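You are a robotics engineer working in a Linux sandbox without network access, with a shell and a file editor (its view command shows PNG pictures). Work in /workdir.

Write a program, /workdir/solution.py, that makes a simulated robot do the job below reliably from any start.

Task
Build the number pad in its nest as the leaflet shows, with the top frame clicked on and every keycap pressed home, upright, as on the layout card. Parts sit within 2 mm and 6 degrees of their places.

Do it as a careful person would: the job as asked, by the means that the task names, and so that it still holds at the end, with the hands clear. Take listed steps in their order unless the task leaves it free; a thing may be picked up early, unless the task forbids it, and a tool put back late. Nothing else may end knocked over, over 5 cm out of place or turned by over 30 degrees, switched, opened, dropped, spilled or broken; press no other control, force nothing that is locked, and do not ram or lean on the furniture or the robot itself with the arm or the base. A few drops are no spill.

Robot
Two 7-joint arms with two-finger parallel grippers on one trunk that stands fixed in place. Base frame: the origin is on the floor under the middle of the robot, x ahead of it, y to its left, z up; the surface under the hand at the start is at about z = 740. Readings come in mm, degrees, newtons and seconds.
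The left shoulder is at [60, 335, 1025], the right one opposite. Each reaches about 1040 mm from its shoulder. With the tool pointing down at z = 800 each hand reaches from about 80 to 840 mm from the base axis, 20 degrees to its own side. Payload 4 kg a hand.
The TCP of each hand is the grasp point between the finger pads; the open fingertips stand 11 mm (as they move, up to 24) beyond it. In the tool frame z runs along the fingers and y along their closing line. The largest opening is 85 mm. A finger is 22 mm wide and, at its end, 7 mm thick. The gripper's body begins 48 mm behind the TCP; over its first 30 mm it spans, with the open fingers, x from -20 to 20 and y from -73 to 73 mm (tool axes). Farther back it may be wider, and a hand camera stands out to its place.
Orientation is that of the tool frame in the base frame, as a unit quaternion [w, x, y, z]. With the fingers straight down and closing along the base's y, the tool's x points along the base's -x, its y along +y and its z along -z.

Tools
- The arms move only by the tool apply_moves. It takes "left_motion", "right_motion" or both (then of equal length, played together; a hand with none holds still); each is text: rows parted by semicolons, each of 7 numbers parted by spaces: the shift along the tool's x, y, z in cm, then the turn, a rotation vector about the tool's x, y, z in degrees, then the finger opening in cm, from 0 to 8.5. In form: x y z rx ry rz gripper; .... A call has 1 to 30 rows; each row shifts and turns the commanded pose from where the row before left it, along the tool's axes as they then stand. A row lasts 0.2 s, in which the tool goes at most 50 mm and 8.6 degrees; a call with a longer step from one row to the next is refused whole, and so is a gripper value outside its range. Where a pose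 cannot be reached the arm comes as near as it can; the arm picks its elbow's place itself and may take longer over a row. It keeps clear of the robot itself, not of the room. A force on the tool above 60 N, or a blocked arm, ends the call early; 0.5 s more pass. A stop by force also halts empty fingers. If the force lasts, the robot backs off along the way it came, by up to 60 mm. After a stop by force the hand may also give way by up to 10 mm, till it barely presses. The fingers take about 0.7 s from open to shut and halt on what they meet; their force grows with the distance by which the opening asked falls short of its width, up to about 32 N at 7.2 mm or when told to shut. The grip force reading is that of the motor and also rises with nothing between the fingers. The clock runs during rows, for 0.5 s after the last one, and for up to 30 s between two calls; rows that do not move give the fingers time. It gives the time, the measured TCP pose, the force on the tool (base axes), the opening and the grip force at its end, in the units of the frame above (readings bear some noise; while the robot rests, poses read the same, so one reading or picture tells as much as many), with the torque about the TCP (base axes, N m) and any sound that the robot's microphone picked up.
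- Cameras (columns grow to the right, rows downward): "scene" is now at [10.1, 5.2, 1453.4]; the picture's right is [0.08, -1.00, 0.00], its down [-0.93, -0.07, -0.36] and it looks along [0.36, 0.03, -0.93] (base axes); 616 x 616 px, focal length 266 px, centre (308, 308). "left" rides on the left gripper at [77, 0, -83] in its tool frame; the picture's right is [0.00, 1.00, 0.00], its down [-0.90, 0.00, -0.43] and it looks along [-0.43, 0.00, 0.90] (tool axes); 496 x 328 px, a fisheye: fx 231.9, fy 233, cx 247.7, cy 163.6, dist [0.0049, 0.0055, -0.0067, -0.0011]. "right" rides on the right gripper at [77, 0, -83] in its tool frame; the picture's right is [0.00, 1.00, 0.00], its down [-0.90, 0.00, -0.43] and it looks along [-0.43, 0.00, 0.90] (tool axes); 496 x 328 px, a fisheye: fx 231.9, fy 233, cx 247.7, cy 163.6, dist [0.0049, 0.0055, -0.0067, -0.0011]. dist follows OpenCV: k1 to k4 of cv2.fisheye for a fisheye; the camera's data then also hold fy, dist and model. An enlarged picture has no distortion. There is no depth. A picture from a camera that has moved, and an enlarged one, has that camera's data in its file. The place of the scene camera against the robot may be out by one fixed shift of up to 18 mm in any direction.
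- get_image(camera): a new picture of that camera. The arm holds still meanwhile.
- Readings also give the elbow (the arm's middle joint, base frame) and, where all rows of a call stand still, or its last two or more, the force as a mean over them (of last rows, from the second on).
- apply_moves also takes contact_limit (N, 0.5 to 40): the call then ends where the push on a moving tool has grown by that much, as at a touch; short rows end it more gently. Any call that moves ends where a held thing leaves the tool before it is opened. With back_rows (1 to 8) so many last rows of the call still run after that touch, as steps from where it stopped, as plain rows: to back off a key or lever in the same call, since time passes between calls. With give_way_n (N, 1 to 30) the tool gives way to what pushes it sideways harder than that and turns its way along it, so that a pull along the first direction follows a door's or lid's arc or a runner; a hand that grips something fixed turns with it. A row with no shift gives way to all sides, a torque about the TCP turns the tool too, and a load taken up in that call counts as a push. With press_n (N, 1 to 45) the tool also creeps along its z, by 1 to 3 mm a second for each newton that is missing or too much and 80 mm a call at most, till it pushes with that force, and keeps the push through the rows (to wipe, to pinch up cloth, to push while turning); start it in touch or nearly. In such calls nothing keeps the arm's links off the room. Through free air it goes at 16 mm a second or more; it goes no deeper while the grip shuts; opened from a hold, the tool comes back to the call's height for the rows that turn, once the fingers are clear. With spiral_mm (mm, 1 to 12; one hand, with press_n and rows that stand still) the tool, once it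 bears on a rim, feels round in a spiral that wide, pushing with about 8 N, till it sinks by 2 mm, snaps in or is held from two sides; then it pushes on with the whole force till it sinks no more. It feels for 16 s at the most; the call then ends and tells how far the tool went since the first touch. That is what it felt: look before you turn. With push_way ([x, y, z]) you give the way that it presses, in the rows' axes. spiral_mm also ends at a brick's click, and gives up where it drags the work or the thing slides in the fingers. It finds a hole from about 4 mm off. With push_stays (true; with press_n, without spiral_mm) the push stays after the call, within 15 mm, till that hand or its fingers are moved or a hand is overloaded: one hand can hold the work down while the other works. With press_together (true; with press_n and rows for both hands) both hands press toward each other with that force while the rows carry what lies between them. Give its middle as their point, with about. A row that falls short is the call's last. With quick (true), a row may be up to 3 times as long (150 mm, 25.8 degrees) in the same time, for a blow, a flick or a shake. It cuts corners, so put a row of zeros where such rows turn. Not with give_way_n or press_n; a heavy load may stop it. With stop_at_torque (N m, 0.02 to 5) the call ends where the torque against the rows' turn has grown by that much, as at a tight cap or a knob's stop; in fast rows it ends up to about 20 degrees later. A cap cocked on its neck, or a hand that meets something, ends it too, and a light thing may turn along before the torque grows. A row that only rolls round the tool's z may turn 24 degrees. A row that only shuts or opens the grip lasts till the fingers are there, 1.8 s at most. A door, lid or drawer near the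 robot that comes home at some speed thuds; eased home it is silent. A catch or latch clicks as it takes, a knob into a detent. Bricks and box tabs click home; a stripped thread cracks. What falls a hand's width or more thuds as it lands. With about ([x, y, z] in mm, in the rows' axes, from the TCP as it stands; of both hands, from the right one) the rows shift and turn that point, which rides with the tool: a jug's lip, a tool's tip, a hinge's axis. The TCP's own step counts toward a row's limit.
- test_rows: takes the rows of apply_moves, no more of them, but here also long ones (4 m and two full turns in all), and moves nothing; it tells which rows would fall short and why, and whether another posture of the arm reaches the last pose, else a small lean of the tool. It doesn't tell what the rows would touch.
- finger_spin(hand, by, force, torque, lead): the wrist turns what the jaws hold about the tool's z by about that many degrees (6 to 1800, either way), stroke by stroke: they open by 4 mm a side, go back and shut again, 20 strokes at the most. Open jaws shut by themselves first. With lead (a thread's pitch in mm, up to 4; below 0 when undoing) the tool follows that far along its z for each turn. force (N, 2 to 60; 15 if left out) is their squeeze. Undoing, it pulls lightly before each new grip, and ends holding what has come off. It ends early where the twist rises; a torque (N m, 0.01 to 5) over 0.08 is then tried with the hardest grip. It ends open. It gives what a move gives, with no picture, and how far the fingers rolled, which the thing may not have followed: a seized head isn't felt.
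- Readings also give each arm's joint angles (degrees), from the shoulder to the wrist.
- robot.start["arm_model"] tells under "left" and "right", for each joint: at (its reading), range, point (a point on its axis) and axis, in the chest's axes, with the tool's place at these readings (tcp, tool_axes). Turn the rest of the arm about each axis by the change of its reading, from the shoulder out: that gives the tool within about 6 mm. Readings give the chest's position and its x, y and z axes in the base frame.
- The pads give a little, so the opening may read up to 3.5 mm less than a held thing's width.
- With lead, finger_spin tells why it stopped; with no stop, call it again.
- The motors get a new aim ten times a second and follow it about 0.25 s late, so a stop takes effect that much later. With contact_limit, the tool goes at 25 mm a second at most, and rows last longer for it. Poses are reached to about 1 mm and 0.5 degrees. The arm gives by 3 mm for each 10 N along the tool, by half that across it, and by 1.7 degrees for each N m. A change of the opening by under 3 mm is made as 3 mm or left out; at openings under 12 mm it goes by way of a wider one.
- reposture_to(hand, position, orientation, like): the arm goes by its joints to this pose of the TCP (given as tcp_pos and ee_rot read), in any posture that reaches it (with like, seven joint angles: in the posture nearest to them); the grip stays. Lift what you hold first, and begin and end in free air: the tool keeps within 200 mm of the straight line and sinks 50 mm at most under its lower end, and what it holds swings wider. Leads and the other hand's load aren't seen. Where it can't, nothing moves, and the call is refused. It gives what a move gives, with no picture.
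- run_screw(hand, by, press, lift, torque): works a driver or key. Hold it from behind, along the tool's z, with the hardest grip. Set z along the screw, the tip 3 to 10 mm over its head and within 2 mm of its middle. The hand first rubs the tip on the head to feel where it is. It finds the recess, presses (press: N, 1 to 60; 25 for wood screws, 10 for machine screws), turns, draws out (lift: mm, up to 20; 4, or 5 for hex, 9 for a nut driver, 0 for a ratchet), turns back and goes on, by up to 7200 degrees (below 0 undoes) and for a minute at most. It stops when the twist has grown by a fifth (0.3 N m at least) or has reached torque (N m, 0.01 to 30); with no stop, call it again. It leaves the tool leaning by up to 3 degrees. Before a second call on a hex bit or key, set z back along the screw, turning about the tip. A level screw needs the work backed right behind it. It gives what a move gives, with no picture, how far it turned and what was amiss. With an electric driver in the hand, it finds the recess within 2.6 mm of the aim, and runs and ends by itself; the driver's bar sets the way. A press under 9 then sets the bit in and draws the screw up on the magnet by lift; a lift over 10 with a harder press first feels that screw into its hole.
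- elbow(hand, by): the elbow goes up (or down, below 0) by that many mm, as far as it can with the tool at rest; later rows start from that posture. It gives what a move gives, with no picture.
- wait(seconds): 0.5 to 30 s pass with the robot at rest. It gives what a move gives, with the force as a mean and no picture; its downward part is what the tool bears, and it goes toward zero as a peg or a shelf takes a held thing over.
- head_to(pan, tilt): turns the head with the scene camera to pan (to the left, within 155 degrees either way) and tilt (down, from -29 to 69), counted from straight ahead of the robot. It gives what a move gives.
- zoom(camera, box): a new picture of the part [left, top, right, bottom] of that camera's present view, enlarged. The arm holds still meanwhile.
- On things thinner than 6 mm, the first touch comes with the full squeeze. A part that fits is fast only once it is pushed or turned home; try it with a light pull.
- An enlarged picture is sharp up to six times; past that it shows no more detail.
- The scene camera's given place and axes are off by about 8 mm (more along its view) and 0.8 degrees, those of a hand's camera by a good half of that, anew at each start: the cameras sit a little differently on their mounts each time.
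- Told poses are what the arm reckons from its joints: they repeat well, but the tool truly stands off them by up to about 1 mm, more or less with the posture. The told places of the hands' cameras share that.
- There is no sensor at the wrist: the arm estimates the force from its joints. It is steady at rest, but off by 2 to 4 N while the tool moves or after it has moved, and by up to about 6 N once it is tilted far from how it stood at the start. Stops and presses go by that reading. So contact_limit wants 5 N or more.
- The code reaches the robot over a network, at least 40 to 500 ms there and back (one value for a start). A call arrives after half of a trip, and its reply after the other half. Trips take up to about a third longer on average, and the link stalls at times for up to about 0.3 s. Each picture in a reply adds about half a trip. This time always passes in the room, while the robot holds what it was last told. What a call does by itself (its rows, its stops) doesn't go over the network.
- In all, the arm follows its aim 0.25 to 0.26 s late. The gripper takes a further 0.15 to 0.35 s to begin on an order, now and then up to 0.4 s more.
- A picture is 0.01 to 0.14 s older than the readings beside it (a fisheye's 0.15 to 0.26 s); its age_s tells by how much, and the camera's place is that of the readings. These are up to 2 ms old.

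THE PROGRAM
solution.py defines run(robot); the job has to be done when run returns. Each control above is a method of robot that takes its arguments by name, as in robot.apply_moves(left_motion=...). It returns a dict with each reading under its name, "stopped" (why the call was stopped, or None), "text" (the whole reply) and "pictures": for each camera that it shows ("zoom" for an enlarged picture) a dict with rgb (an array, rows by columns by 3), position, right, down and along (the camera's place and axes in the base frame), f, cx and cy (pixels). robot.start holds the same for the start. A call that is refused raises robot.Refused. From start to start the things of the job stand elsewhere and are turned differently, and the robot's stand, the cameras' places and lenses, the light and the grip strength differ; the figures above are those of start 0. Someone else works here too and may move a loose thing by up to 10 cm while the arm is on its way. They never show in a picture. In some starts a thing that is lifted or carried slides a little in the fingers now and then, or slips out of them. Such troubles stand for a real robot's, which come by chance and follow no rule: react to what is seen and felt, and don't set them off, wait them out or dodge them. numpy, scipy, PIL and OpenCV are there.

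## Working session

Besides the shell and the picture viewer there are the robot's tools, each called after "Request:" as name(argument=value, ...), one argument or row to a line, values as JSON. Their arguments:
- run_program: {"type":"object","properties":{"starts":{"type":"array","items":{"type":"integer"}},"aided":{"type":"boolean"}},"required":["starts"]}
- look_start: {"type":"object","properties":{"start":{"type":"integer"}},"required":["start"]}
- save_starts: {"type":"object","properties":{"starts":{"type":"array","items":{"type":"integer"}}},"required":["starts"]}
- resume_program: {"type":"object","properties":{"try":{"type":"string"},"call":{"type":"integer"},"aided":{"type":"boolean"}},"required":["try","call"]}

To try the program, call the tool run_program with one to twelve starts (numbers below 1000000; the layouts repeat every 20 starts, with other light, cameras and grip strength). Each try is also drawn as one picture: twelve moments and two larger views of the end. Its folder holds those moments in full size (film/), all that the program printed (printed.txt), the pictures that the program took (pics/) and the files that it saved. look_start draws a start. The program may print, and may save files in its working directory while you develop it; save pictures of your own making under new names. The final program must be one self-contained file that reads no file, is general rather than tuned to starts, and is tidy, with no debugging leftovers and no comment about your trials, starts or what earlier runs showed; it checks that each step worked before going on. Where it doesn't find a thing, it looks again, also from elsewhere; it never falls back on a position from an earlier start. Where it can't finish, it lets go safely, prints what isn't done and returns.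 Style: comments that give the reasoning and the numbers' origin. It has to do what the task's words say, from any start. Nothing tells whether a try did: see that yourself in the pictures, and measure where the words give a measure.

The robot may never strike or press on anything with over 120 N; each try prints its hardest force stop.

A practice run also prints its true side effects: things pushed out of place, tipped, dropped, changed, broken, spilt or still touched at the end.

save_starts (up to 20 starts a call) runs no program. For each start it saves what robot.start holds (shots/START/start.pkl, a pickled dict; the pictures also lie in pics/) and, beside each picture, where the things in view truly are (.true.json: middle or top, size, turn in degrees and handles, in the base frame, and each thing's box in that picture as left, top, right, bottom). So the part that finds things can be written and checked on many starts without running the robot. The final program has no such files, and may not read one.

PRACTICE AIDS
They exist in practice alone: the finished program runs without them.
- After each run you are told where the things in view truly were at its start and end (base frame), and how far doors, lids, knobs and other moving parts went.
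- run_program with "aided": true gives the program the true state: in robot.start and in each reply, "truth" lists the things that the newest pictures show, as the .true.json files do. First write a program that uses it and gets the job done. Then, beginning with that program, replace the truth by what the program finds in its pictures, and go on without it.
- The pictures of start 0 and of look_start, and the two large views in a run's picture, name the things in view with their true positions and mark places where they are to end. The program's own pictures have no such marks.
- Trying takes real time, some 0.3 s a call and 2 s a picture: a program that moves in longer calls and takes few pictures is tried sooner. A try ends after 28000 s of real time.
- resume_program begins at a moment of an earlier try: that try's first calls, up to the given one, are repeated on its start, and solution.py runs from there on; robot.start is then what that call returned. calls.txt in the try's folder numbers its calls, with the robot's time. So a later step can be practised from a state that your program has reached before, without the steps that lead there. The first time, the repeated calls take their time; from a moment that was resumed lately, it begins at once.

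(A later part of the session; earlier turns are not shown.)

Request:
run_program(
  starts=[0],
  aided=true,
)

```text
start 0: the program ran to its end; ended at 28 s after 21 calls; force stops 0; side effects: none; picture: runs/002_start0/film.png
truly, at the start (base frame, mm): green membrane middle [378.0, 255.0, 757.0], turned -73.0 degrees; blue dome sheet middle [404.0, 170.0, 759.0], turned -73.0 degrees; top frame middle [353.0, 339.0, 761.0], turned -73.0 degrees; seven keycap middle [306.0, -148.0, 749.0], turned -71.0 degrees; eight keycap middle [347.0, -63.0, 749.0], turned 72.0 degrees; nine keycap middle [508.0, 66.0, 749.0], turned 140.0 degrees; four keycap middle [277.0, -225.0, 749.0], turned -160.0 degrees; five keycap middle [299.0, -2.0, 749.0], turned 108.0 degrees; six keycap middle [508.0, -313.0, 749.0], turned 91.0 degrees; one keycap middle [553.0, -93.0, 749.0], turned 171.0 degrees; two keycap middle [540.0, -145.0, 749.0], turned 114.0 degrees; three keycap middle [500.0, -171.0, 749.0], turned 121.0 degrees; zero keycap middle [497.0, 111.0, 749.0], turned -83.0 degrees; delete keycap middle [326.0, -353.0, 749.0], turned -156.0 degrees; enter keycap middle [285.0, -352.0, 749.0], turned -146.0 degrees; keycap carrier middle [410.0, -190.0, 745.0], turned -90.0 degrees
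truly, at the end (base frame, mm): green membrane middle [378.0, 255.0, 757.0], turned -73.0 degrees; blue dome sheet middle [404.0, 170.0, 759.0], turned -73.0 degrees; top frame middle [353.0, 339.0, 761.0], turned -73.0 degrees; seven keycap middle [306.0, -148.0, 749.0], turned -71.0 degrees; eight keycap middle [347.0, -63.0, 749.0], turned 72.0 degrees; nine keycap middle [508.0, 66.0, 749.0], turned 140.0 degrees; four keycap middle [277.0, -225.0, 749.0], turned -160.0 degrees; five keycap middle [299.0, -2.0, 749.0], turned 108.0 degrees; one keycap middle [553.0, -93.0, 749.0], turned 171.0 degrees; two keycap middle [540.0, -145.0, 749.0], turned 114.0 degrees; three keycap middle [500.0, -171.0, 749.0], turned 121.0 degrees; zero keycap middle [497.0, 111.0, 749.0], turned -83.0 degrees; delete keycap middle [326.0, -353.0, 749.0], turned -156.0 degrees; enter keycap middle [285.0, -352.0, 749.0], turned -146.0 degrees; keycap carrier middle [410.0, -190.0, 745.0], turned -90.0 degrees; parts rest middle [378.0, 255.0, 748.0], turned -73.0 degrees
983.2]), 'right': array([-2.907e-01,  9.568e-01,  3.000e-04]), 'down': array([0.8627, 0.262 , 0.4326]), 'along': array([ 0.4138,  0.1261, -0.9016]), 'f': 641.7, 'cx': -31.7, 'cy': 351.5, 'age_s': 0.207, 'rgb': (496, 496, 3)}
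[{"name": "green membrane", "centre": [378.0, 255.0, 757.0], "size": [57.0, 94.0, 1.0], "yaw": -73.0, "tilt": 0, "foot_top_z": [757.0, 758.0]}, {"name": "blue dome sheet", "centre": [404.0, 170.0, 759.0], "size": [57.0, 94.0, 4.0], "yaw": -73.0, "tilt": 0, "foot_top_z": [757.0, 761.0]}, {"name": "top frame", "centre": [353.0, 339.0, 761.0], "size": [63.0, 100.0, 9.0], "yaw": -73.0, "tilt": 0, "foot_top_z": [757.0, 766.0]}, {"name": "seven keycap", "centre": [306.0, -148.0, 749.0], "size": [18.0, 18.0, 18.0], "yaw": -71.0, "tilt": 0, "foot_top_z": [740.0, 757.0]}, {"name": "eight keycap", "centre": [347.0, -63.0, 749.0], "size": [18.0, 18.0, 18.0], "yaw": 72.0, "tilt": 0, "foot_top_z": [740.0, 757.0]}, {"name": "nine keycap", "centre": [508.0, 66.0, 749.0], "size": [18.0, 18.0, 18.0], "yaw": 140.0, "tilt": 0, "foot_top_z": [740.0, 757.0]}, {"name": "four keycap", "centre": [277.0, -225.0, 749.0], "size": [18.0, 18.0, 18.0], "yaw": -160.0, "tilt": 0, "foot_top_z": [740.0, 757.0]}, {"name": "five keycap", "centre": [299.0, -2.0, 749.0], "size": [18.0, 18.0, 18.0], "yaw": 108.0, "tilt": 0, "foot_top_z": [740.0, 757.0]}, {"name": "six keycap", "centre": [508.0, -313.0, 749.0], "size": [18.0, 18.0, 18.0], "yaw": 91.0, "tilt": 0, "foot_top_z": [740.0, 757.0]}, {"name": "one keycap", "centre": [553.0, -93.0, 749.0], "size": [18.0, 18.0, 18.0], "yaw": 171.0, "tilt": 0, "foot_top_z": [740.0, 757.0]}, {"name": "two keycap", "centre": [540.0, -145.0, 749.0], "size": [18.0, 18.0, 18.0], "yaw": 114.0, "tilt": 0, "foot_top_z": [740.0, 757.0]}, {"name": "three keycap", "centre": [500.0, -171.0, 749.0], "size": [18.0, 18.0, 18.0], "yaw": 121.0, "tilt": 0, "foot_top_z": [740.0, 757.0]}, {"name": "zero keycap", "centre": [497.0, 111.0, 749.0], "size": [18.0, 18.0, 18.0], "yaw": -83.0, "tilt":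 0, "foot_top_z": [740.0, 757.0]}, {"name": "delete keycap", "centre": [326.0, -353.0, 749.0], "size": [18.0, 18.0, 18.0], "yaw": -156.0, "tilt": 0, "foot_top_z": [740.0, 757.0]}, {"name": "enter keycap", "centre": [285.0, -352.0, 749.0], "size": [18.0, 18.0, 18.0], "yaw": -146.0, "tilt": 0, "foot_top_z": [740.0, 757.0]}, {"name": "keycap carrier", "centre": [410.0, -190.0, 745.0], "size": [156.0, 120.0, 11.0], "yaw": -90.0, "tilt": 0, "foot_top_z": [740.0, 751.0]}]
```

```bash
cd /workdir; ls -R runs/002_start0; cat runs/002_start0/calls.txt; cut -c1-400 runs/002_start0/printed.txt | head -120
```

```text
runs/002_start0:
calls.txt
film
film.png
pics
printed.txt
solution.py

runs/002_start0/film:
00_0s.png
01_10s.png
02_10s.png
03_10s.png
04_10s.png
05_16s.png
06_16s.png
07_22s.png
08_22s.png
09_27s.png
10_27s.png
11_28s.png

runs/002_start0/pics:
000_left.json
000_left.png
000_right.json
000_right.png
000_scene.json
000_scene.png
004_scene.json
004_scene.png
005_zoom.json
005_zoom.png
006_zoom.json
006_zoom.png
007_zoom.json
007_zoom.png
008_zoom.json
008_zoom.png
011_right.json
011_right.png
012_zoom.json
012_zoom.png
014_right.json
014_right.png
015_zoom.json
015_zoom.png
018_right.json
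018_right.png
019_zoom.json
019_zoom.png
021_left.json
021_left.png
022_zoom.json
022_zoom.png
023_zoom.json
023_zoom.png
025_zoom.json
025_zoom.png
1 4.6 s apply_moves
2 10.0 s apply_moves
3 10.4 s get_image
4 11.0 s zoom
5 11.6 s zoom
6 12.1 s zoom
7 12.7 s zoom
8 16.2 s apply_moves
9 16.6 s get_image
10 17.1 s zoom
11 18.8 s apply_moves
12 19.2 s get_image
13 19.7 s zoom
14 21.6 s apply_moves
15 22.0 s get_image
16 22.6 s zoom
17 25.1 s apply_moves
18 25.5 s get_image
19 26.1 s zoom
20 26.6 s zoom
21 27.2 s zoom
[{"name": "green membrane", "centre": [378.0, 255.0, 757.0], "size": [57.0, 94.0, 1.0], "yaw": -73.0, "tilt": 0, "foot_top_z": [757.0, 758.0]}, {"name": "blue dome sheet", "centre": [404.0, 170.0, 759.0], "size": [57.0, 94.0, 4.0], "yaw": -73.0, "tilt": 0, "foot_top_z": [757.0, 761.0]}, {"name": "top frame", "centre": [353.0, 339.0, 761.0], "size": [63.0, 100.0, 9.0], "yaw": -73.0, "tilt": 0, "foo
t: 4.6
left_tcp_pos: [299.5, 479.3, 1049.4]
left_ee_rot: [0.0, 0.0, 1.0, -0.001]
left_contact_force: [0.8, -1.1, -1.1]
left_torque: [0.29, 0.02, -0.21]
left_opening: 85.3
left_finger_force: 0.0
left_joint angles: [-91.3, 49.4, -119.6, 107.3, 41.9, 99.4, 148.6]
left_elbow: [38.1, 645.0, 1303.0]
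right_tcp_pos: [432.4, -154.9, 1061.5]
right_ee_rot: [0.0, 0.0, 1.0, 0.0]
right_contact_force: [-1.0, 0.4, 0.5]
right_torque: [-0.01, -0.19, 0.0]
right_opening: 85.3
right_finger_force: 0.0
right_joint angles: [-5.7, 19.0, -42.8, 86.0, 13.0, 80.0, 142.2]
right_elbow: [192.1, -350.0, 1424.0]
left joints allow a turn about the tool's z of: [40.0, -360.0]
chest position: [-0.1, 0.0, 1024.8]
chest axes: [[1.0, 0.0001, 0.0], [-0.0001, 1.0, 0.0], [0.0, 0.0, 1.0]]
head pan, tilt: [4.6, 68.8] dict_keys([])
t: 10.0
left_tcp_pos: [300.3, 479.4, 1050.0]
left_ee_rot: [-0.001, 0.0, 1.0, 0.0]
left_contact_force: [1.2, 0.0, -1.5]
left_torque: [0.05, 0.18, -0.14]
left_opening: 85.3
left_finger_force: 0.0
left_joint angles: [-91.1, 49.2, -119.5, 107.1, 41.9, 99.5, 148.7]
left_elbow: [39.1, 645.0, 1303.9]
right_tcp_pos: [299.6, -479.7, 1050.2]
right_ee_rot: [0.0, 0.0, 1.0, 0.0]
right_contact_force: [0.0, 1.2, 0.6]
right_torque: [-0.08, -0.03, -0.07]
right_opening: 85.3
right_finger_force: 0.0
right_joint angles: [-100.5, 37.7, -111.6, 107.0, 34.6, 89.0, 163.2]
right_elbow: [0.1, -575.9, 1361.2]
right joints allow a turn about the tool's z of: [360.0, -40.0]
chest position: [-0.1, 0.0, 1024.8]
chest axes: [[1.0, 0.0, 0.0], [0.0, 1.0, 0.0], [0.0, 0.0, 1.0]]
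head pan, tilt: [4.6, 68.8] dict_keys([])
taken
[{"name": "green membrane", "centre": [378.0, 255.0, 757.0], "size": [57.0, 94.0, 1.0], "yaw": -73.0, "tilt": 0, "foot_top_z": [757.0, 758.0]}, {"name": "blue dome sheet", "centre": [404.0, 170.0, 759.0], "size": [57.0, 94.0, 4.0], "yaw": -73.0, "tilt": 0, "foot_top_z": [757.0, 761.0]}, {"name": "top frame", "centre": [353.0, 339.0, 761.0], "size": [63.0, 100.0, 9.0], "yaw": -73.0, "tilt": 0, "foo
3.62 times; it has an f, cx and cy of its own {'position': array([  10.1,    5.2, 1453.4]), 'right': array([ 0.0795, -0.9968,  0.    ]), 'down': array([-0.9291, -0.0741, -0.3624]), 'along': array([ 0.3612,  0.0288, -0.932 ]), 'f': 964.9, 'cx': 326.1, 'cy': 804.4, 'age_s': 0.028, 'rgb': (616, 616, 3)}
[{"name": "green membrane", "centre": [378.0, 255.0, 757.0], "size": [57.0, 94.0, 1.0], "yaw": -73.0, "tilt": 0, "foot_top_z": [757.0, 758.0]}, {"name": "blue dome sheet", "centre": [404.0, 170.0, 759.0], "size": [57.0, 94.0, 4.0], "yaw": -73.0, "tilt": 0, "foot_top_z": [757.0, 761.0]}, {"name": "top frame", "centre": [353.0, 339.0, 761.0], "size": [63.0, 100.0, 9.0], "yaw": -73.0, "tilt": 0, "foo
4.40 times; it has an f, cx and cy of its own {'position': array([  10.1,    5.2, 1453.4]), 'right': array([ 0.0795, -0.9968,  0.    ]), 'down': array([-0.9291, -0.0741, -0.3624]), 'along': array([ 0.3612,  0.0288, -0.932 ]), 'f': 1171.7, 'cx': -79.2, 'cy': 884.4, 'age_s': 0.028, 'rgb': (616, 616, 3)}
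[{"name": "green membrane", "centre": [378.0, 255.0, 757.0], "size": [57.0, 94.0, 1.0], "yaw": -73.0, "tilt": 0, "foot_top_z": [757.0, 758.0]}, {"name": "blue dome sheet", "centre": [404.0, 170.0, 759.0], "size": [57.0, 94.0, 4.0], "yaw": -73.0, "tilt": 0, "foot_top_z": [757.0, 761.0]}, {"name": "top frame", "centre": [353.0, 339.0, 761.0], "size": [63.0, 100.0, 9.0], "yaw": -73.0, "tilt": 0, "foo
6.16 times; it has an f, cx and cy of its own {'position': array([  10.1,    5.2, 1453.4]), 'right': array([ 0.0795, -0.9968,  0.    ]), 'down': array([-0.9291, -0.0741, -0.3624]), 'along': array([ 0.3612,  0.0288, -0.932 ]), 'f': 1640.4, 'cx': 234.1, 'cy': 548.2, 'age_s': 0.046, 'rgb': (616, 616, 3)}
[{"name": "green membrane", "centre": [378.0, 255.0, 757.0], "size": [57.0, 94.0, 1.0], "yaw": -73.0, "tilt": 0, "foot_top_z": [757.0, 758.0]}, {"name": "blue dome sheet", "centre": [404.0, 170.0, 759.0], "size": [57.0, 94.0, 4.0], "yaw": -73.0, "tilt": 0, "foot_top_z": [757.0, 761.0]}, {"name": "top frame", "centre": [353.0, 339.0, 761.0], "size": [63.0, 100.0, 9.0], "yaw": -73.0, "tilt": 0, "foo
6.16 times; it has an f, cx and cy of its own {'position': array([  10.1,    5.2, 1453.4]), 'right': array([ 0.0795, -0.9968,  0.    ]), 'down': array([-0.9291, -0.0741, -0.3624]), 'along': array([ 0.3612,  0.0288, -0.932 ]), 'f': 1640.4, 'cx': 763.8, 'cy': 529.8, 'age_s': 0.03, 'rgb': (616, 616, 3)}
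[{"name": "green membrane", "centre": [378.0, 255.0, 757.0], "size": [57.0, 94.0, 1.0], "yaw": -73.0, "tilt": 0, "foot_top_z": [757.0, 758.0]}, {"name": "blue dome sheet", "centre": [404.0, 170.0, 759.0], "size": [57.0, 94.0, 4.0], "yaw": -73.0, "tilt": 0, "foot_top_z": [757.0, 761.0]}, {"name": "top frame", "centre": [353.0, 339.0, 761.0], "size": [63.0, 100.0, 9.0], "yaw": -73.0, "tilt": 0, "foo
t: 16.2
left_tcp_pos: [300.1, 479.6, 1050.1]
left_ee_rot: [-0.001, 0.0, 1.0, 0.001]
left_contact_force: [1.2, 0.4, -1.2]
left_torque: [0.0, 0.26, -0.12]
left_opening: 85.3
left_finger_force: 0.0
left_joint angles: [-91.1, 49.2, -119.5, 107.1, 41.9, 99.5, 148.6]
left_elbow: [39.1, 645.0, 1303.9]
right_tcp_pos: [409.5, -9.1, 900.2]
right_ee_rot: [-0.002, 0.0, 1.0, -0.002]
right_contact_force: [-2.0, 0.7, 0.1]
right_torque: [0.03, -0.43, -0.07]
right_opening: 85.3
right_finger_force: 0.1
right_joint angles: [10.3, 43.1, -55.5, 91.9, 38.0, 66.0, 105.2]
right_elbow: [341.2, -287.0, 1335.0]
right joints allow a turn about the tool's z of: [360.0, -90.0]
chest position: [-0.1, 0.0, 1024.8]
chest axes: [[1.0, 0.0001, 0.0], [-0.0001, 1.0, 0.0], [0.0, 0.0, 1.0]]
head pan, tilt: [4.6, 68.8] dict_keys([])
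2.04 times; it has an f, cx and cy of its own {'position': array([333.9,  -9.6, 983.1]), 'right': array([-9.e-04,  1.e+00, -6.e-04]), 'down': array([0.903 , 0.001 , 0.4297]), 'along': array([ 4.297e-01, -2.000e-04, -9.030e-01]), 'f': 473.7, 'cx': 195.6, 'cy': 333.0, 'age_s': 0.161, 'rgb': (496, 496, 3)}
[{"name": "green membrane", "centre": [378.0, 255.0, 757.0], "size": [57.0, 94.0, 1.0], "yaw": -73.0, "tilt": 0, "foot_top_z": [757.0, 758.0]}, {"name": "blue dome sheet", "centre": [404.0, 170.0, 759.0], "size": [57.0, 94.0, 4.0], "yaw": -73.0, "tilt": 0, "foot_top_z": [757.0, 761.0]}, {"name": "top frame", "centre": [353.0, 339.0, 761.0], "size": [63.0, 100.0, 9.0], "yaw": -73.0, "tilt": 0, "foo
t: 18.8
left_tcp_pos: [300.2, 479.7, 1050.0]
left_ee_rot: [-0.001, 0.0, 1.0, 0.0]
left_contact_force: [1.5, 0.3, -1.0]
left_torque: [0.01, 0.29, -0.13]
left_opening: 85.3
left_finger_force: 0.0
left_joint angles: [-91.2, 49.3, -119.5, 107.1, 41.9, 99.5, 148.7]
left_elbow: [39.1, 645.0, 1303.9]
right_tcp_pos: [411.5, -10.6, 830.0]
right_ee_rot: [0.002, 0.0, 1.0, 0.002]
right_contact_force: [-2.2, 0.7, -0.2]
right_torque: [-0.03, -0.37, 0.05]
right_opening: 85.3
right_finger_force: 0.1
right_joint angles: [12.0, 48.1, -50.7, 97.3, 43.9, 56.1, 100.8]
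right_elbow: [365.0, -273.1, 1309.9]
right joints allow a turn about the tool's z of: [360.0, -90.0]
chest position: [-0.1, 0.0, 1024.8]
chest axes: [[1.0, 0.0, 0.0], [0.0, 1.0, 0.0], [0.0, 0.0, 1.0]]
head pan, tilt: [4.6, 68.8] dict_keys([])
1.41 times; it has an f, cx and cy of its own {'position': array([334.2, -11. , 912.8]), 'right': array([-9.0e-04,  1.0e+00,  6.4e-03]), 'down': array([ 0.9006, -0.0021,  0.4347]), 'along': array([ 0.4346,  0.0061, -0.9006]), 'f': 327.6, 'cx': 188.0, 'cy': 256.9, 'age_s': 0.183, 'rgb': (496, 496, 3)}
[{"name": "green membrane", "centre": [378.0, 255.0, 757.0], "size": [57.0, 94.0, 1.0], "yaw": -73.0, "tilt": 0, "foot_top_z": [757.0, 758.0]}, {"name": "blue dome sheet", "centre": [404.0, 170.0, 759.0], "size": [57.0, 94.0, 4.0], "yaw": -73.0, "tilt": 0, "foot_top_z": [757.0, 761.0]}, {"name": "top frame", "centre": [353.0, 339.0, 761.0], "size": [63.0, 100.0, 9.0], "yaw": -73.0, "tilt": 0, "foo
t: 21.6
left_tcp_pos: [300.2, 479.7, 1049.9]
left_ee_rot: [-0.001, 0.0, 1.0, -0.001]
left_contact_force: [1.1, 0.0, -0.8]
left_torque: [0.02, 0.26, -0.09]
left_opening: 85.3
left_finger_force: 0.1
left_joint angles: [-91.1, 49.3, -119.5, 107.1, 41.9, 99.5, 148.7]
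left_elbow: [38.8, 644.9, 1303.0]
right_tcp_pos: [304.9, -148.1, 830.4]
right_ee_rot: [0.002, 0.0, 1.0, 0.002]
right_contact_force: [-0.3, 0.7, 1.8]
right_torque: [-0.04, -0.14, 0.03]
right_opening: 85.3
right_finger_force: 0.1
right_joint angles: [-3.6, 33.2, -54.7, 128.9, 44.9, 39.2, 96.4]
right_elbow: [285.1, -351.9, 1380.1]
right joints allow a turn about the tool's z of: [360.0, -110.0]
chest position: [-0.1, 0.0, 1024.8]
chest axes: [[1.0, 0.0, 0.0], [0.0, 1.0, 0.0], [0.0, 0.0, 1.0]]
head pan, tilt: [4.6, 68.8] dict_keys([])
```

View /workdir/runs/002_start0/film.png

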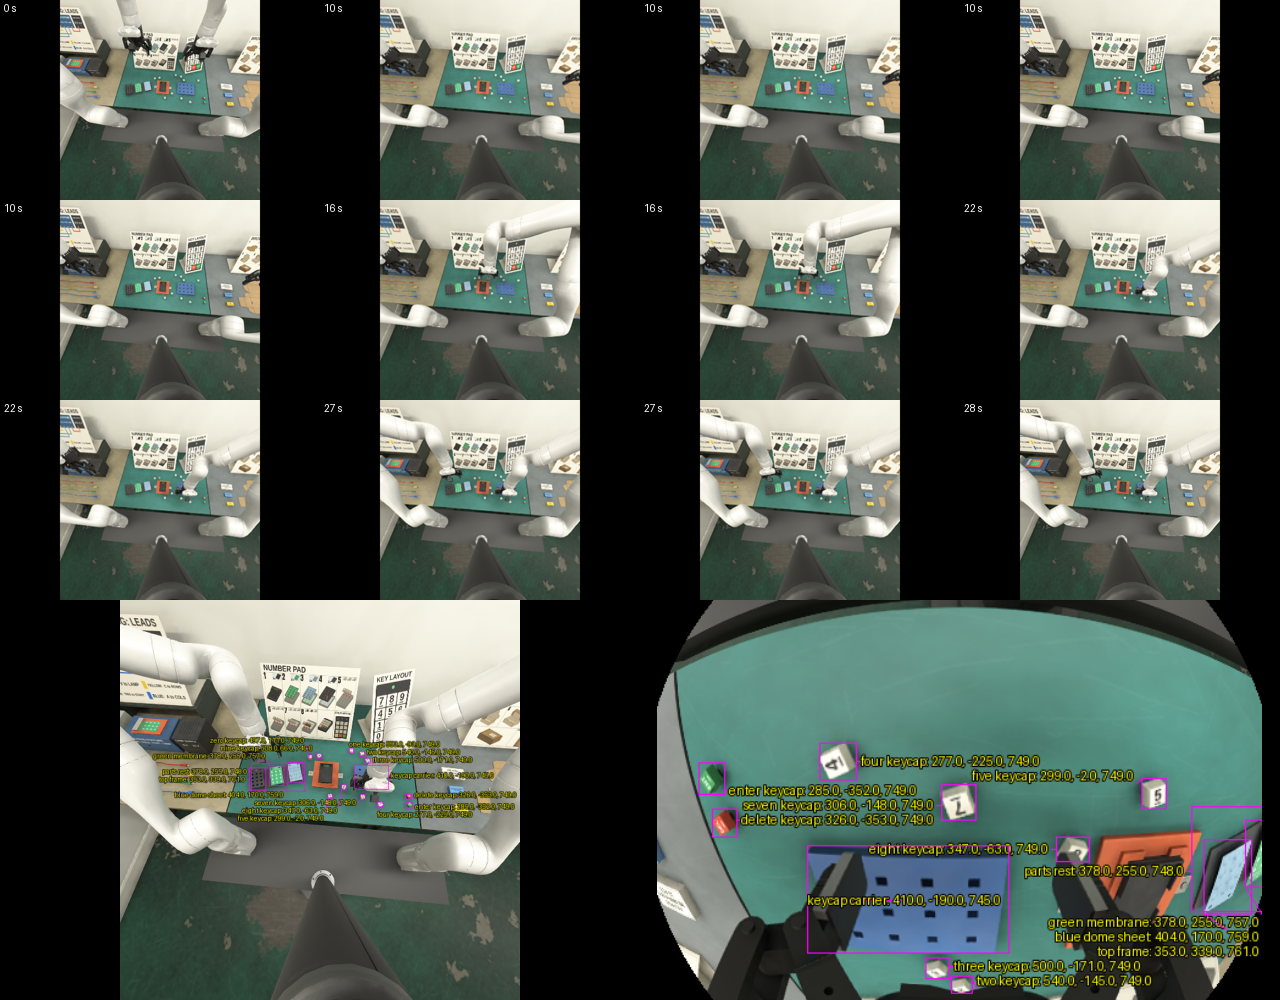

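View /workdir/runs/002_start0/pics/005_zoom.png

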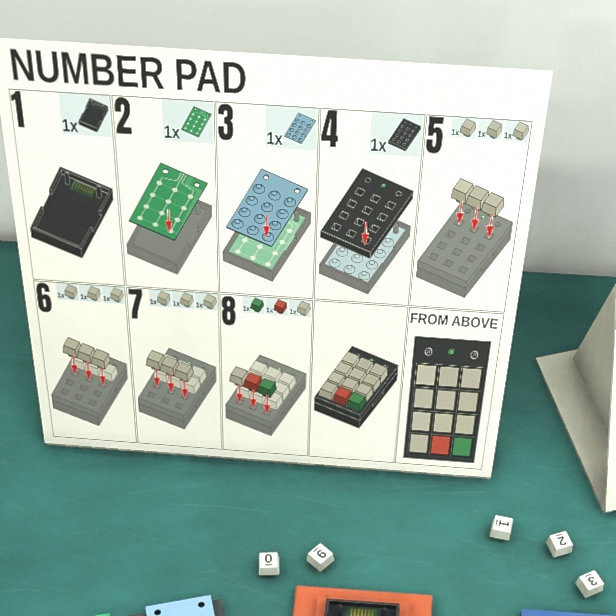

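```bash
cd /workdir; cat > mont.py <<'EOF'
import sys
from PIL import Image, ImageDraw
out=sys.argv[1]; cols=int(sys.argv[2]); S=int(sys.argv[3]); fs=sys.argv[4:]
rows=(len(fs)+cols-1)//cols
im=Image.new('RGB',(S*cols,S*rows))
for i,f in enumerate(fs):
    a=Image.open(f).convert('RGB'); k=S/max(a.size); a=a.resize((int(a.size[0]*k),int(a.size[1]*k)),Image.LANCZOS)
    ImageDraw.Draw(a).text((3,3),f.split('/')[-1],fill=(255,255,0))
    im.paste(a,((i%cols)*S,(i//cols)*S))
im.save(out)
EOF
P=runs/002_start0/pics; python3 mont.py pics/a.png 3 496 $P/006_zoom.png $P/007_zoom.png $P/008_zoom.png $P/012_zoom.png $P/015_zoom.png $P/019_zoom.png $P/022_zoom.png $P/023_zoom.png $P/025_zoom.png
```

```text
(no output)
```

View /workdir/pics/a.png

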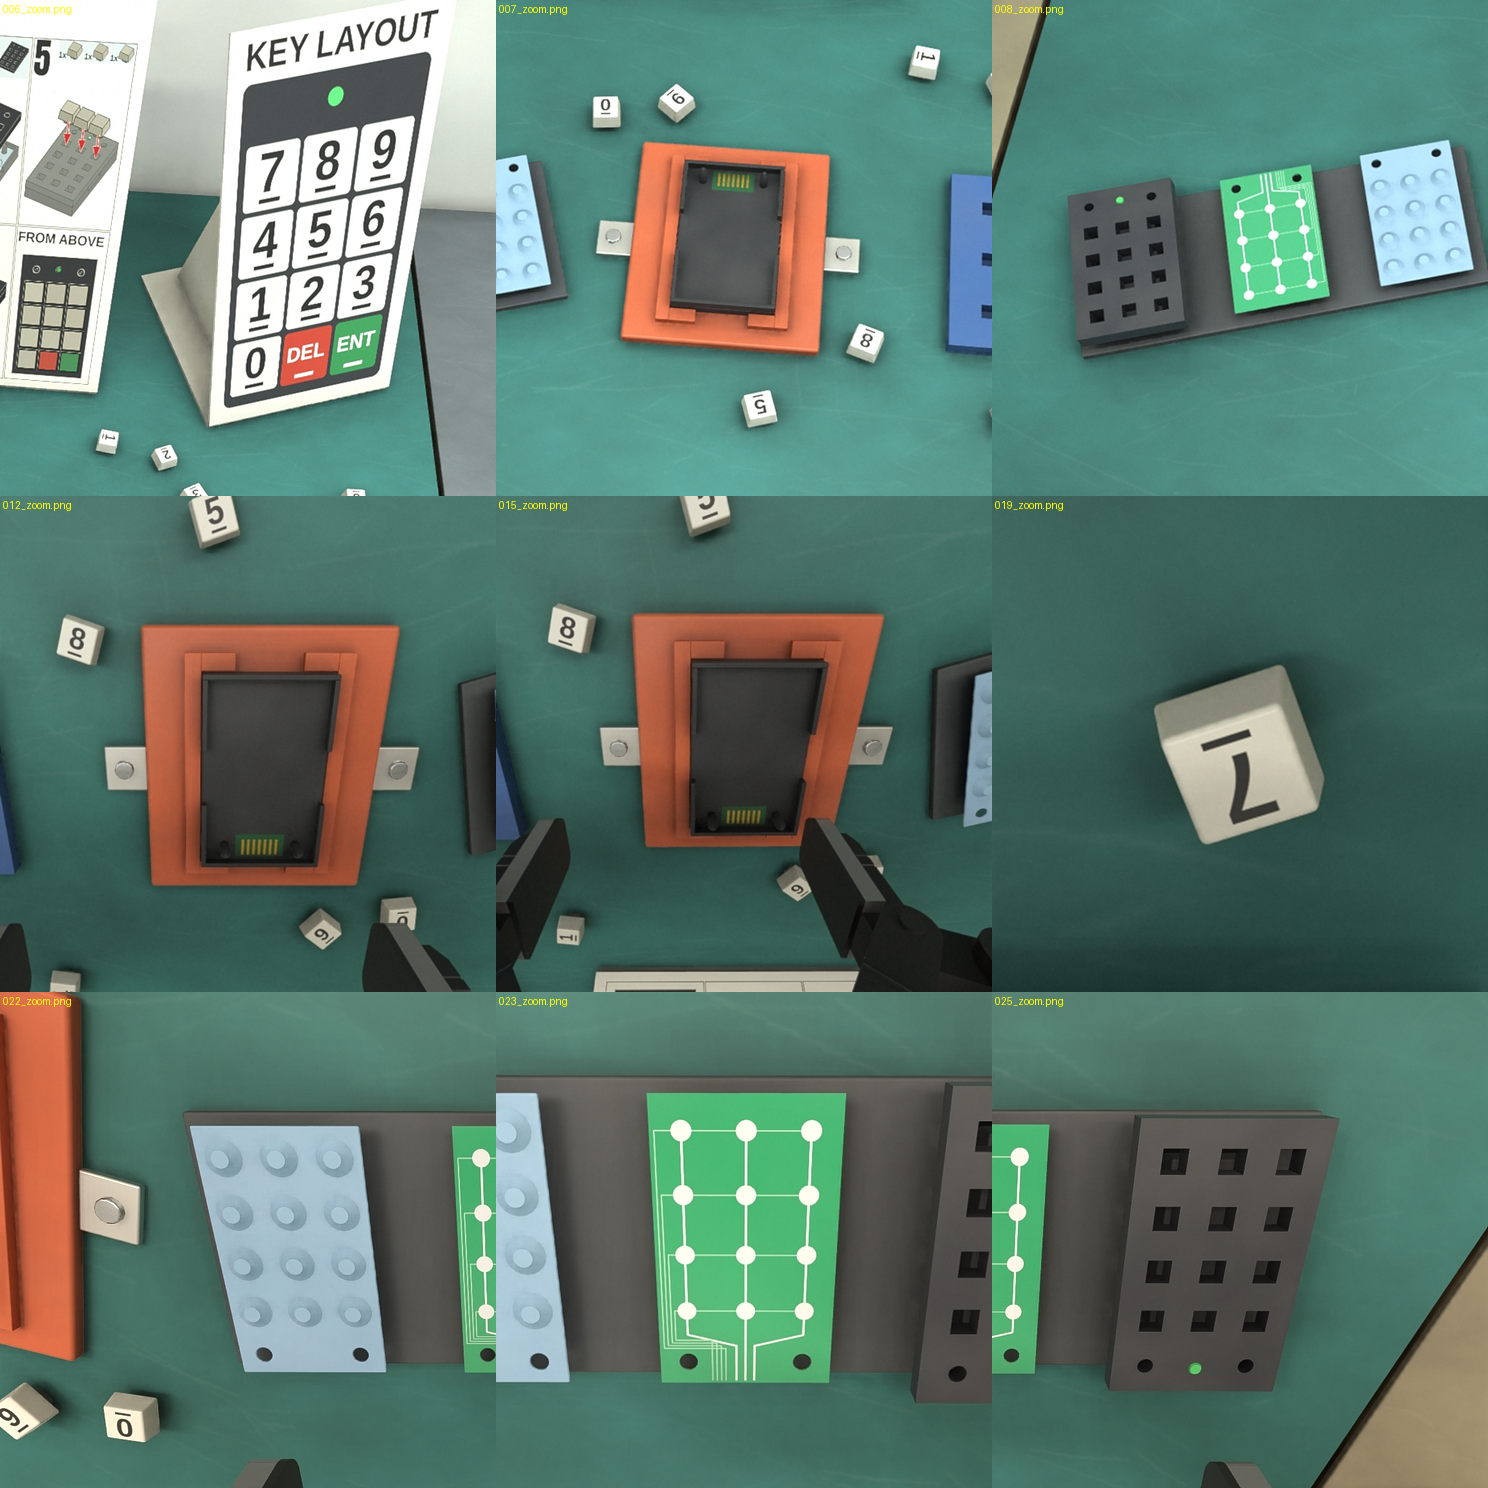

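```bash
cd /workdir; python3 -c "
import json,glob
for i in range(20):
    seen={}
    for f in glob.glob(f'shots/{i}/pics/*.true.json'):
        for x in json.load(open(f))['things']:
            seen[x['name']]=x
    print(i,[(k,v['centre'],v['yaw']) for k,v in seen.items() if 'keycap' not in k and k.split()[0] not in ('green','blue','top') or 'carrier' in k])
    for k,v in seen.items():
        if v['tilt']: print('   tilt',k,v['tilt'])
    if i in(1,2,7): print({k:v['size'] for k,v in seen.items() if 'keycap' not in k})
"
mkdir -p dev; cat > dev/lib.py <<'EOF'
import numpy as np, json, pickle
from scipy.spatial.transform import Rotation as Rot
np.set_printoptions(precision=2,suppress=True,linewidth=200)
def quatR(q): return Rot.from_quat([q[1],q[2],q[3],q[0]]).as_matrix()
def rz(a): return Rot.from_euler('z',a,degrees=True).as_matrix()
def ry(a): return Rot.from_euler('y',a,degrees=True).as_matrix()
def rx(a): return Rot.from_euler('x',a,degrees=True).as_matrix()
def down(yaw): return rz(yaw)@np.diag([-1.,1,-1])
def proj(p,X):
    d=np.asarray(X,float)-p['position']
    x,y,z=d@p['right'],d@p['down'],d@p['along']
    if p.get('model')=='fisheye':
        r=np.hypot(x,y); th=np.arctan2(r,z); k=p['dist']
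        t=th*(1+k[0]*th**2+k[1]*th**4+k[2]*th**6+k[3]*th**8)
        return np.array([p['cx']+p['f']*t*x/r,p['cy']+p['fy']*t*y/r])
    return np.array([p['cx']+p['f']*x/z,p['cy']+p['f']*y/z])
class Bot:
    def __init__(s,robot):
        s.r=robot; s.st=dict(robot.start)
        s.cmd={h:(np.array(s.st[h+'_tcp_pos'],float),quatR(s.st[h+'_ee_rot'])) for h in('left','right')}
        s.g={h:min(85,s.st[h+'_opening']) for h in('left','right')}
        s.truth={t['name']:t for t in robot.start.get('truth',[])}
        s.log=[]
    def pose(s,h): return np.array(s.st[h+'_tcp_pos'],float),quatR(s.st[h+'_ee_rot'])
    def sync(s,h): s.cmd[h]=s.pose(h)
    def rep(s,h,tag=''):
        p,R=s.pose(h);c,Rc=s.cmd[h];st=s.st
        extra=[l for l in st['text'].split('\n') if not l.startswith(('left','right','chest','head','t:'))]
        print('%-10s t=%.1f %s pos'%(tag,st['t'],h[0]),p,'err',p-c,Rot.from_matrix(R@Rc.T).as_rotvec(degrees=True),'F',st[h+'_contact_force'],'open',st[h+'_opening'],st[h+'_finger_force'],st['stopped'] or '',extra or '')
    def move(s,h,pos=None,R=None,g=None,step=45,still=0,tag='',**kw):
        p0,R0=s.cmd[h]
        pos=p0 if pos is None else np.array(pos,float); R=R0 if R is None else R
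        g=s.g[h] if g is None else g
        rv=Rot.from_matrix(R0.T@R).as_rotvec(degrees=True)
        n=int(max(1,np.ceil(np.linalg.norm(pos-p0)/step),np.ceil(np.linalg.norm(rv)/8)))
        rows=[];Rc=R0
        for i in range(n):
            d=Rc.T@(pos-p0)/n/10
            rows.append(' '.join('%.5f'%v for v in [*d,*(rv/n),g/10]))
            Rc=Rc@Rot.from_rotvec(rv/n,degrees=True).as_matrix()
        rows+=['0 0 0 0 0 0 %.3f'%(g/10)]*still
        for i in range(0,len(rows),30):
            r=s.r.apply_moves(**{h+'_motion':';'.join(rows[i:i+30])},**kw)
        s.st.update(r); s.cmd[h]=(pos,R); s.g[h]=g
        s.rep(h,tag)
        if r['stopped'] or 'press_n' in kw: s.sync(h)
        return r
    def rel(s,h,d,**kw): return s.move(h,s.cmd[h][0]+d,**kw)
    def wait(s,h,t=0.5):
        s.st.update(s.r.wait(seconds=t)); s.rep(h,'wait')
    def note(s,r):
        for t in r.get('truth') or []: s.truth[t['name']]=t
    def img(s,cam):
        r=s.r.get_image(camera=cam); s.note(r); return r['pictures'][cam]
    def zoom(s,cam,X,half):
        if cam=='scene': p=s.scene if hasattr(s,'scene') else s.r.start['pictures']['scene']
        else:
            t,R=s.pose(cam); p=dict(model='fisheye',f=231.9,fy=233,cx=247.7,cy=163.6,dist=[0.0049,0.0055,-0.0067,-0.0011],position=t+R@[77,0,-83],right=R@[0,1,0],down=R@[-.903,0,-.429],along=R@[-.429,0,.903])
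        c=proj(p,X)
        r=s.r.zoom(camera=cam,box=[int(c[0]-half),int(c[1]-half),int(c[0]+half),int(c[1]+half)]); s.note(r)
        return r['pictures']['zoom']
    def tr(s,name):
        t=s.truth[name]; print('   TRUTH',name,t['centre'],t['yaw'],t['tilt'],t['foot_top_z']); return t
EOF
cat > dev/e1.py <<'EOF'
def run(robot):
    b=Bot(robot)
    r=robot.get_image(camera='right'); print(r.keys(), r['text'])
    b.move('left',[330,400,1000],down(0))
    b.move('right',[330,-280,800],down(0),g=0)
    for i in range(3): b.wait('right')
    b.zoom('right',b.pose('right')[0]+[0,0,-20],60)
    b.move('right',[330,-280,775]); b.wait('right')
    b.move('right',[330,-280,750],step=2,contact_limit=6,tag='touch0'); b.wait('right'); b.wait('right')
    b.rel('right',[0,0,10],g=18,still=4); b.wait('right')
    b.rel('right',[0,0,-20],step=2,contact_limit=6,tag='touch18'); b.wait('right')
    b.rel('right',[0,0,10],g=30,still=4); b.wait('right')
    b.rel('right',[0,0,-20],step=2,contact_limit=6,tag='touch30'); b.wait('right')
    b.rel('right',[0,0,10],g=57,still=4); b.wait('right')
    b.rel('right',[0,0,-25],step=2,contact_limit=6,tag='touch57'); b.wait('right')
    b.rel('right',[0,0,10],g=70,still=4); b.wait('right')
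    b.rel('right',[0,0,-25],step=2,contact_limit=6,tag='touch70'); b.wait('right')
    b.rel('right',[0,0,60],g=30)
    t=b.tr('seven keycap'); c=np.array(t['centre'])
    b.move('right',[c[0],c[1],820],down(t['yaw']+90),still=2)
    b.zoom('right',c,60)
    b.move('right',[c[0],c[1],757+23-5],step=10,still=2)
    b.zoom('right',c,45)
    b.move('right',g=10,still=4,tag='grip')
    b.zoom('right',c,45)
    b.tr('seven keycap')
    b.rel('right',[0,0,100])
    b.zoom('right',b.pose('right')[0]+[0,0,-25],45)
    b.tr('seven keycap')
    b.move('right',[380,-60,930],rx(80)@down(0),still=2)
    b.move('left',[420,60,1030],down(0),still=2)
    b.img('left')
    X=b.pose('right')[0]+b.pose('right')[1]@[0,0,20]
    b.zoom('left',X,40)
    b.zoom('scene',X,40)
    b.move('right',R=rx(80)@down(90),still=2)
    b.zoom('left',X,40)
    b.move('right',R=rx(125)@down(90),still=2)
    X=b.pose('right')[0]+b.pose('right')[1]@[0,0,20]
    b.zoom('left',X,40)
EOF
cat dev/lib.py dev/e1.py > solution.py
```

```text
0 [('keycap carrier', [410.0, -190.0, 745.0], -90.0)]
1 [('leaflet', [674.0, 167.0, 873.0], -89.0)]
{'green membrane': [57.0, 94.0, 1.0], 'blue dome sheet': [57.0, 94.0, 4.0], 'top frame': [63.0, 100.0, 9.0], 'leaflet': [420.0, 193.0, 265.0]}
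2 [('key layout card', [747.0, -348.0, 873.0], -69.0)]
{'green membrane': [57.0, 94.0, 1.0], 'blue dome sheet': [57.0, 94.0, 4.0], 'top frame': [63.0, 100.0, 9.0], 'key layout card': [180.0, 193.0, 265.0]}
3 [('keycap carrier', [510.0, -240.0, 745.0], -90.0)]
4 [('key layout card', [679.0, -183.0, 873.0], -102.0)]
5 [('keycap carrier', [560.0, -190.0, 745.0], -90.0)]
6 [('keycap carrier', [460.0, -290.0, 745.0], -90.0)]
7 [('parts rest', [431.0, 246.0, 748.0], -95.0)]
{'green membrane': [57.0, 94.0, 1.0], 'blue dome sheet': [57.0, 94.0, 4.0], 'top frame': [63.0, 100.0, 9.0], 'parts rest': [250.0, 100.0, 17.0]}
8 [('parts rest', [436.0, 248.0, 748.0], -94.0)]
9 [('keycap carrier', [460.0, -290.0, 745.0], -90.0)]
10 [('keycap carrier', [460.0, -190.0, 745.0], -90.0)]
   tilt eight keycap 180
11 [('keycap carrier', [510.0, -140.0, 745.0], -90.0)]
12 [('keycap carrier', [510.0, -140.0, 745.0], -90.0)]
13 [('keycap carrier', [510.0, -240.0, 745.0], -90.0)]
14 [('parts rest', [471.0, 240.0, 748.0], -94.0)]
15 [('key layout card', [664.0, -315.0, 873.0], -84.0)]
   tilt four keycap 48
16 [('parts rest', [445.0, 199.0, 748.0], -88.0)]
   tilt one keycap 97
17 [('keycap carrier', [510.0, -140.0, 745.0], -90.0)]
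18 [('keycap carrier', [460.0, -340.0, 745.0], -90.0)]
   tilt five keycap 97
   tilt enter keycap 48
19 [('leaflet', [683.0, 208.0, 873.0], -86.0)]
   tilt three keycap 97
   tilt enter keycap 48
```

Request:
run_program(
  starts=[0],
  aided=true,
)

```text
start 0: the program ran to its end; ended at 74 s after 46 calls; force stops 0; side effects: np seven is still touched; picture: runs/003_start0/film.png
truly, at the start (base frame, mm): green membrane middle [378.0, 255.0, 757.0], turned -73.0 degrees; blue dome sheet middle [404.0, 170.0, 759.0], turned -73.0 degrees; top frame middle [353.0, 339.0, 761.0], turned -73.0 degrees; seven keycap middle [306.0, -148.0, 749.0], turned -71.0 degrees; eight keycap middle [347.0, -63.0, 749.0], turned 72.0 degrees; nine keycap middle [508.0, 66.0, 749.0], turned 140.0 degrees; four keycap middle [277.0, -225.0, 749.0], turned -160.0 degrees; five keycap middle [299.0, -2.0, 749.0], turned 108.0 degrees; six keycap middle [508.0, -313.0, 749.0], turned 91.0 degrees; one keycap middle [553.0, -93.0, 749.0], turned 171.0 degrees; two keycap middle [540.0, -145.0, 749.0], turned 114.0 degrees; three keycap middle [500.0, -171.0, 749.0], turned 121.0 degrees; zero keycap middle [497.0, 111.0, 749.0], turned -83.0 degrees; delete keycap middle [326.0, -353.0, 749.0], turned -156.0 degrees; enter keycap middle [285.0, -352.0, 749.0], turned -146.0 degrees; keycap carrier middle [410.0, -190.0, 745.0], turned -90.0 degrees
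truly, at the end (base frame, mm): green membrane middle [378.0, 255.0, 757.0], turned -73.0 degrees; blue dome sheet middle [404.0, 170.0, 759.0], turned -73.0 degrees; top frame middle [353.0, 339.0, 761.0], turned -73.0 degrees; seven keycap middle [384.0, -40.0, 924.0], turned -7.0 degrees; eight keycap middle [347.0, -63.0, 749.0], turned 72.0 degrees; nine keycap middle [508.0, 66.0, 749.0], turned 140.0 degrees; four keycap middle [277.0, -225.0, 749.0], turned -160.0 degrees; five keycap middle [299.0, -2.0, 749.0], turned 108.0 degrees; six keycap middle [508.0, -313.0, 749.0], turned 91.0 degrees; one keycap middle [553.0, -93.0, 749.0], turned 171.0 degrees; two keycap middle [540.0, -145.0, 749.0], turned 114.0 degrees; three keycap middle [500.0, -171.0, 749.0], turned 121.0 degrees; zero keycap middle [497.0, 111.0, 749.0], turned -83.0 degrees; delete keycap middle [326.0, -353.0, 749.0], turned -156.0 degrees; enter keycap middle [285.0, -352.0, 749.0], turned -146.0 degrees; bottom case middle [410.0, 25.0, 758.0], turned -90.0 degrees
topped in row 9 (right hand): the force on the tool changed by as much as was asked; the commanded pose now lies on the row's line, as far along as the tool got ["stopped in row 9 (right hand): the force on the tool changed by as much as was asked; the commanded pose now lies on the row's line, as far along as the tool got"]
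wait       t=48.1 r pos [ 329.8 -279.8  756.1] err [0. 0. 0.] [0. 0. 0.] F [-1.2, 0.0, 2.0] open 69.9 0.6  
           t=49.9 r pos [ 330.2 -279.7  816.2] err [0.4 0.1 0.1] [0. 0. 0.] F [-0.7, 0.7, 2.5] open 30.0 0.1  
   TRUTH seven keycap [306.0, -148.0, 749.0] -71.0 0 [740.0, 757.0]
           t=51.9 r pos [ 306.1 -148.3  819.7] err [ 0.1 -0.3 -0.3] [-0.13  0.09  0.  ] F [-1.1, -1.7, 0.4] open 30.0 0.0  
           t=54.7 r pos [ 305.8 -148.3  774.2] err [-0.2 -0.3 -0.8] [-0.13  0.09  0.  ] F [-0.2, 1.3, 1.1] open 30.0 0.1  
grip       t=57.5 r pos [ 306.  -148.2  774.4] err [ 0.  -0.2 -0.6] [-0.11 -0.02  0.  ] F [-0.2, 1.4, 1.1] open 16.8 25.6  
   TRUTH seven keycap [306.0, -149.0, 749.0] -71.0 1 [740.0, 758.0]
           t=59.6 r pos [ 306.2 -148.3  874.3] err [ 0.2 -0.3 -0.7] [-0.13  0.09  0.  ] F [0.1, 0.9, 0.5] open 16.8 24.9  
   TRUTH seven keycap [306.0, -149.0, 849.0] -71.0 1 [840.0, 858.0]
           t=63.7 r pos [380.8 -59.9 929.1] err [ 0.8  0.1 -0.9] [-0.23 -0.09 -0.07] F [0.1, -4.2, -2.2] open 16.8 25.2  
           t=66.7 l pos [ 418.9   59.7 1030.1] err [-1.1 -0.3  0.1] [0.11 0.11 0.  ] F [1.7, -0.7, -1.3] open 85.3 0.0  
           t=71.5 r pos [381.5 -63.  930.3] err [ 1.5 -3.   0.3] [-1.19 26.05 -4.95] F [0.5, -2.2, -1.8] open 16.8 25.3 stopped in row 9 (right hand): the arm was blocked (upper arm on something outside); the commanded pose is now the measured one ['the right upper arm leant on something, up to 48 N', 'hardest press of base, trunk or arm so far: 44 N', 'stops so far: 1', 'stopped in row 9 (right hand): the arm was blocked (upper arm on something outside); the commanded pose is now the measured one']
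           t=73.3 r pos [383.6 -65.2 930.1] err [ 2.1 -2.2 -0.2] [-46.04  25.69   4.8 ] F [1.7, -2.5, -1.6] open 16.8 25.2 stopped in row 2 (right hand): the arm was blocked (upper arm on something outside); the commanded pose is now the measured one ['the right upper arm leant on something, up to 44 N', 'hardest press of base, trunk or arm so far: 44 N', 'stops so far: 2', 'stopped in row 2 (right hand): the arm was blocked (upper arm on something outside); the commanded pose is now the measured one']
```

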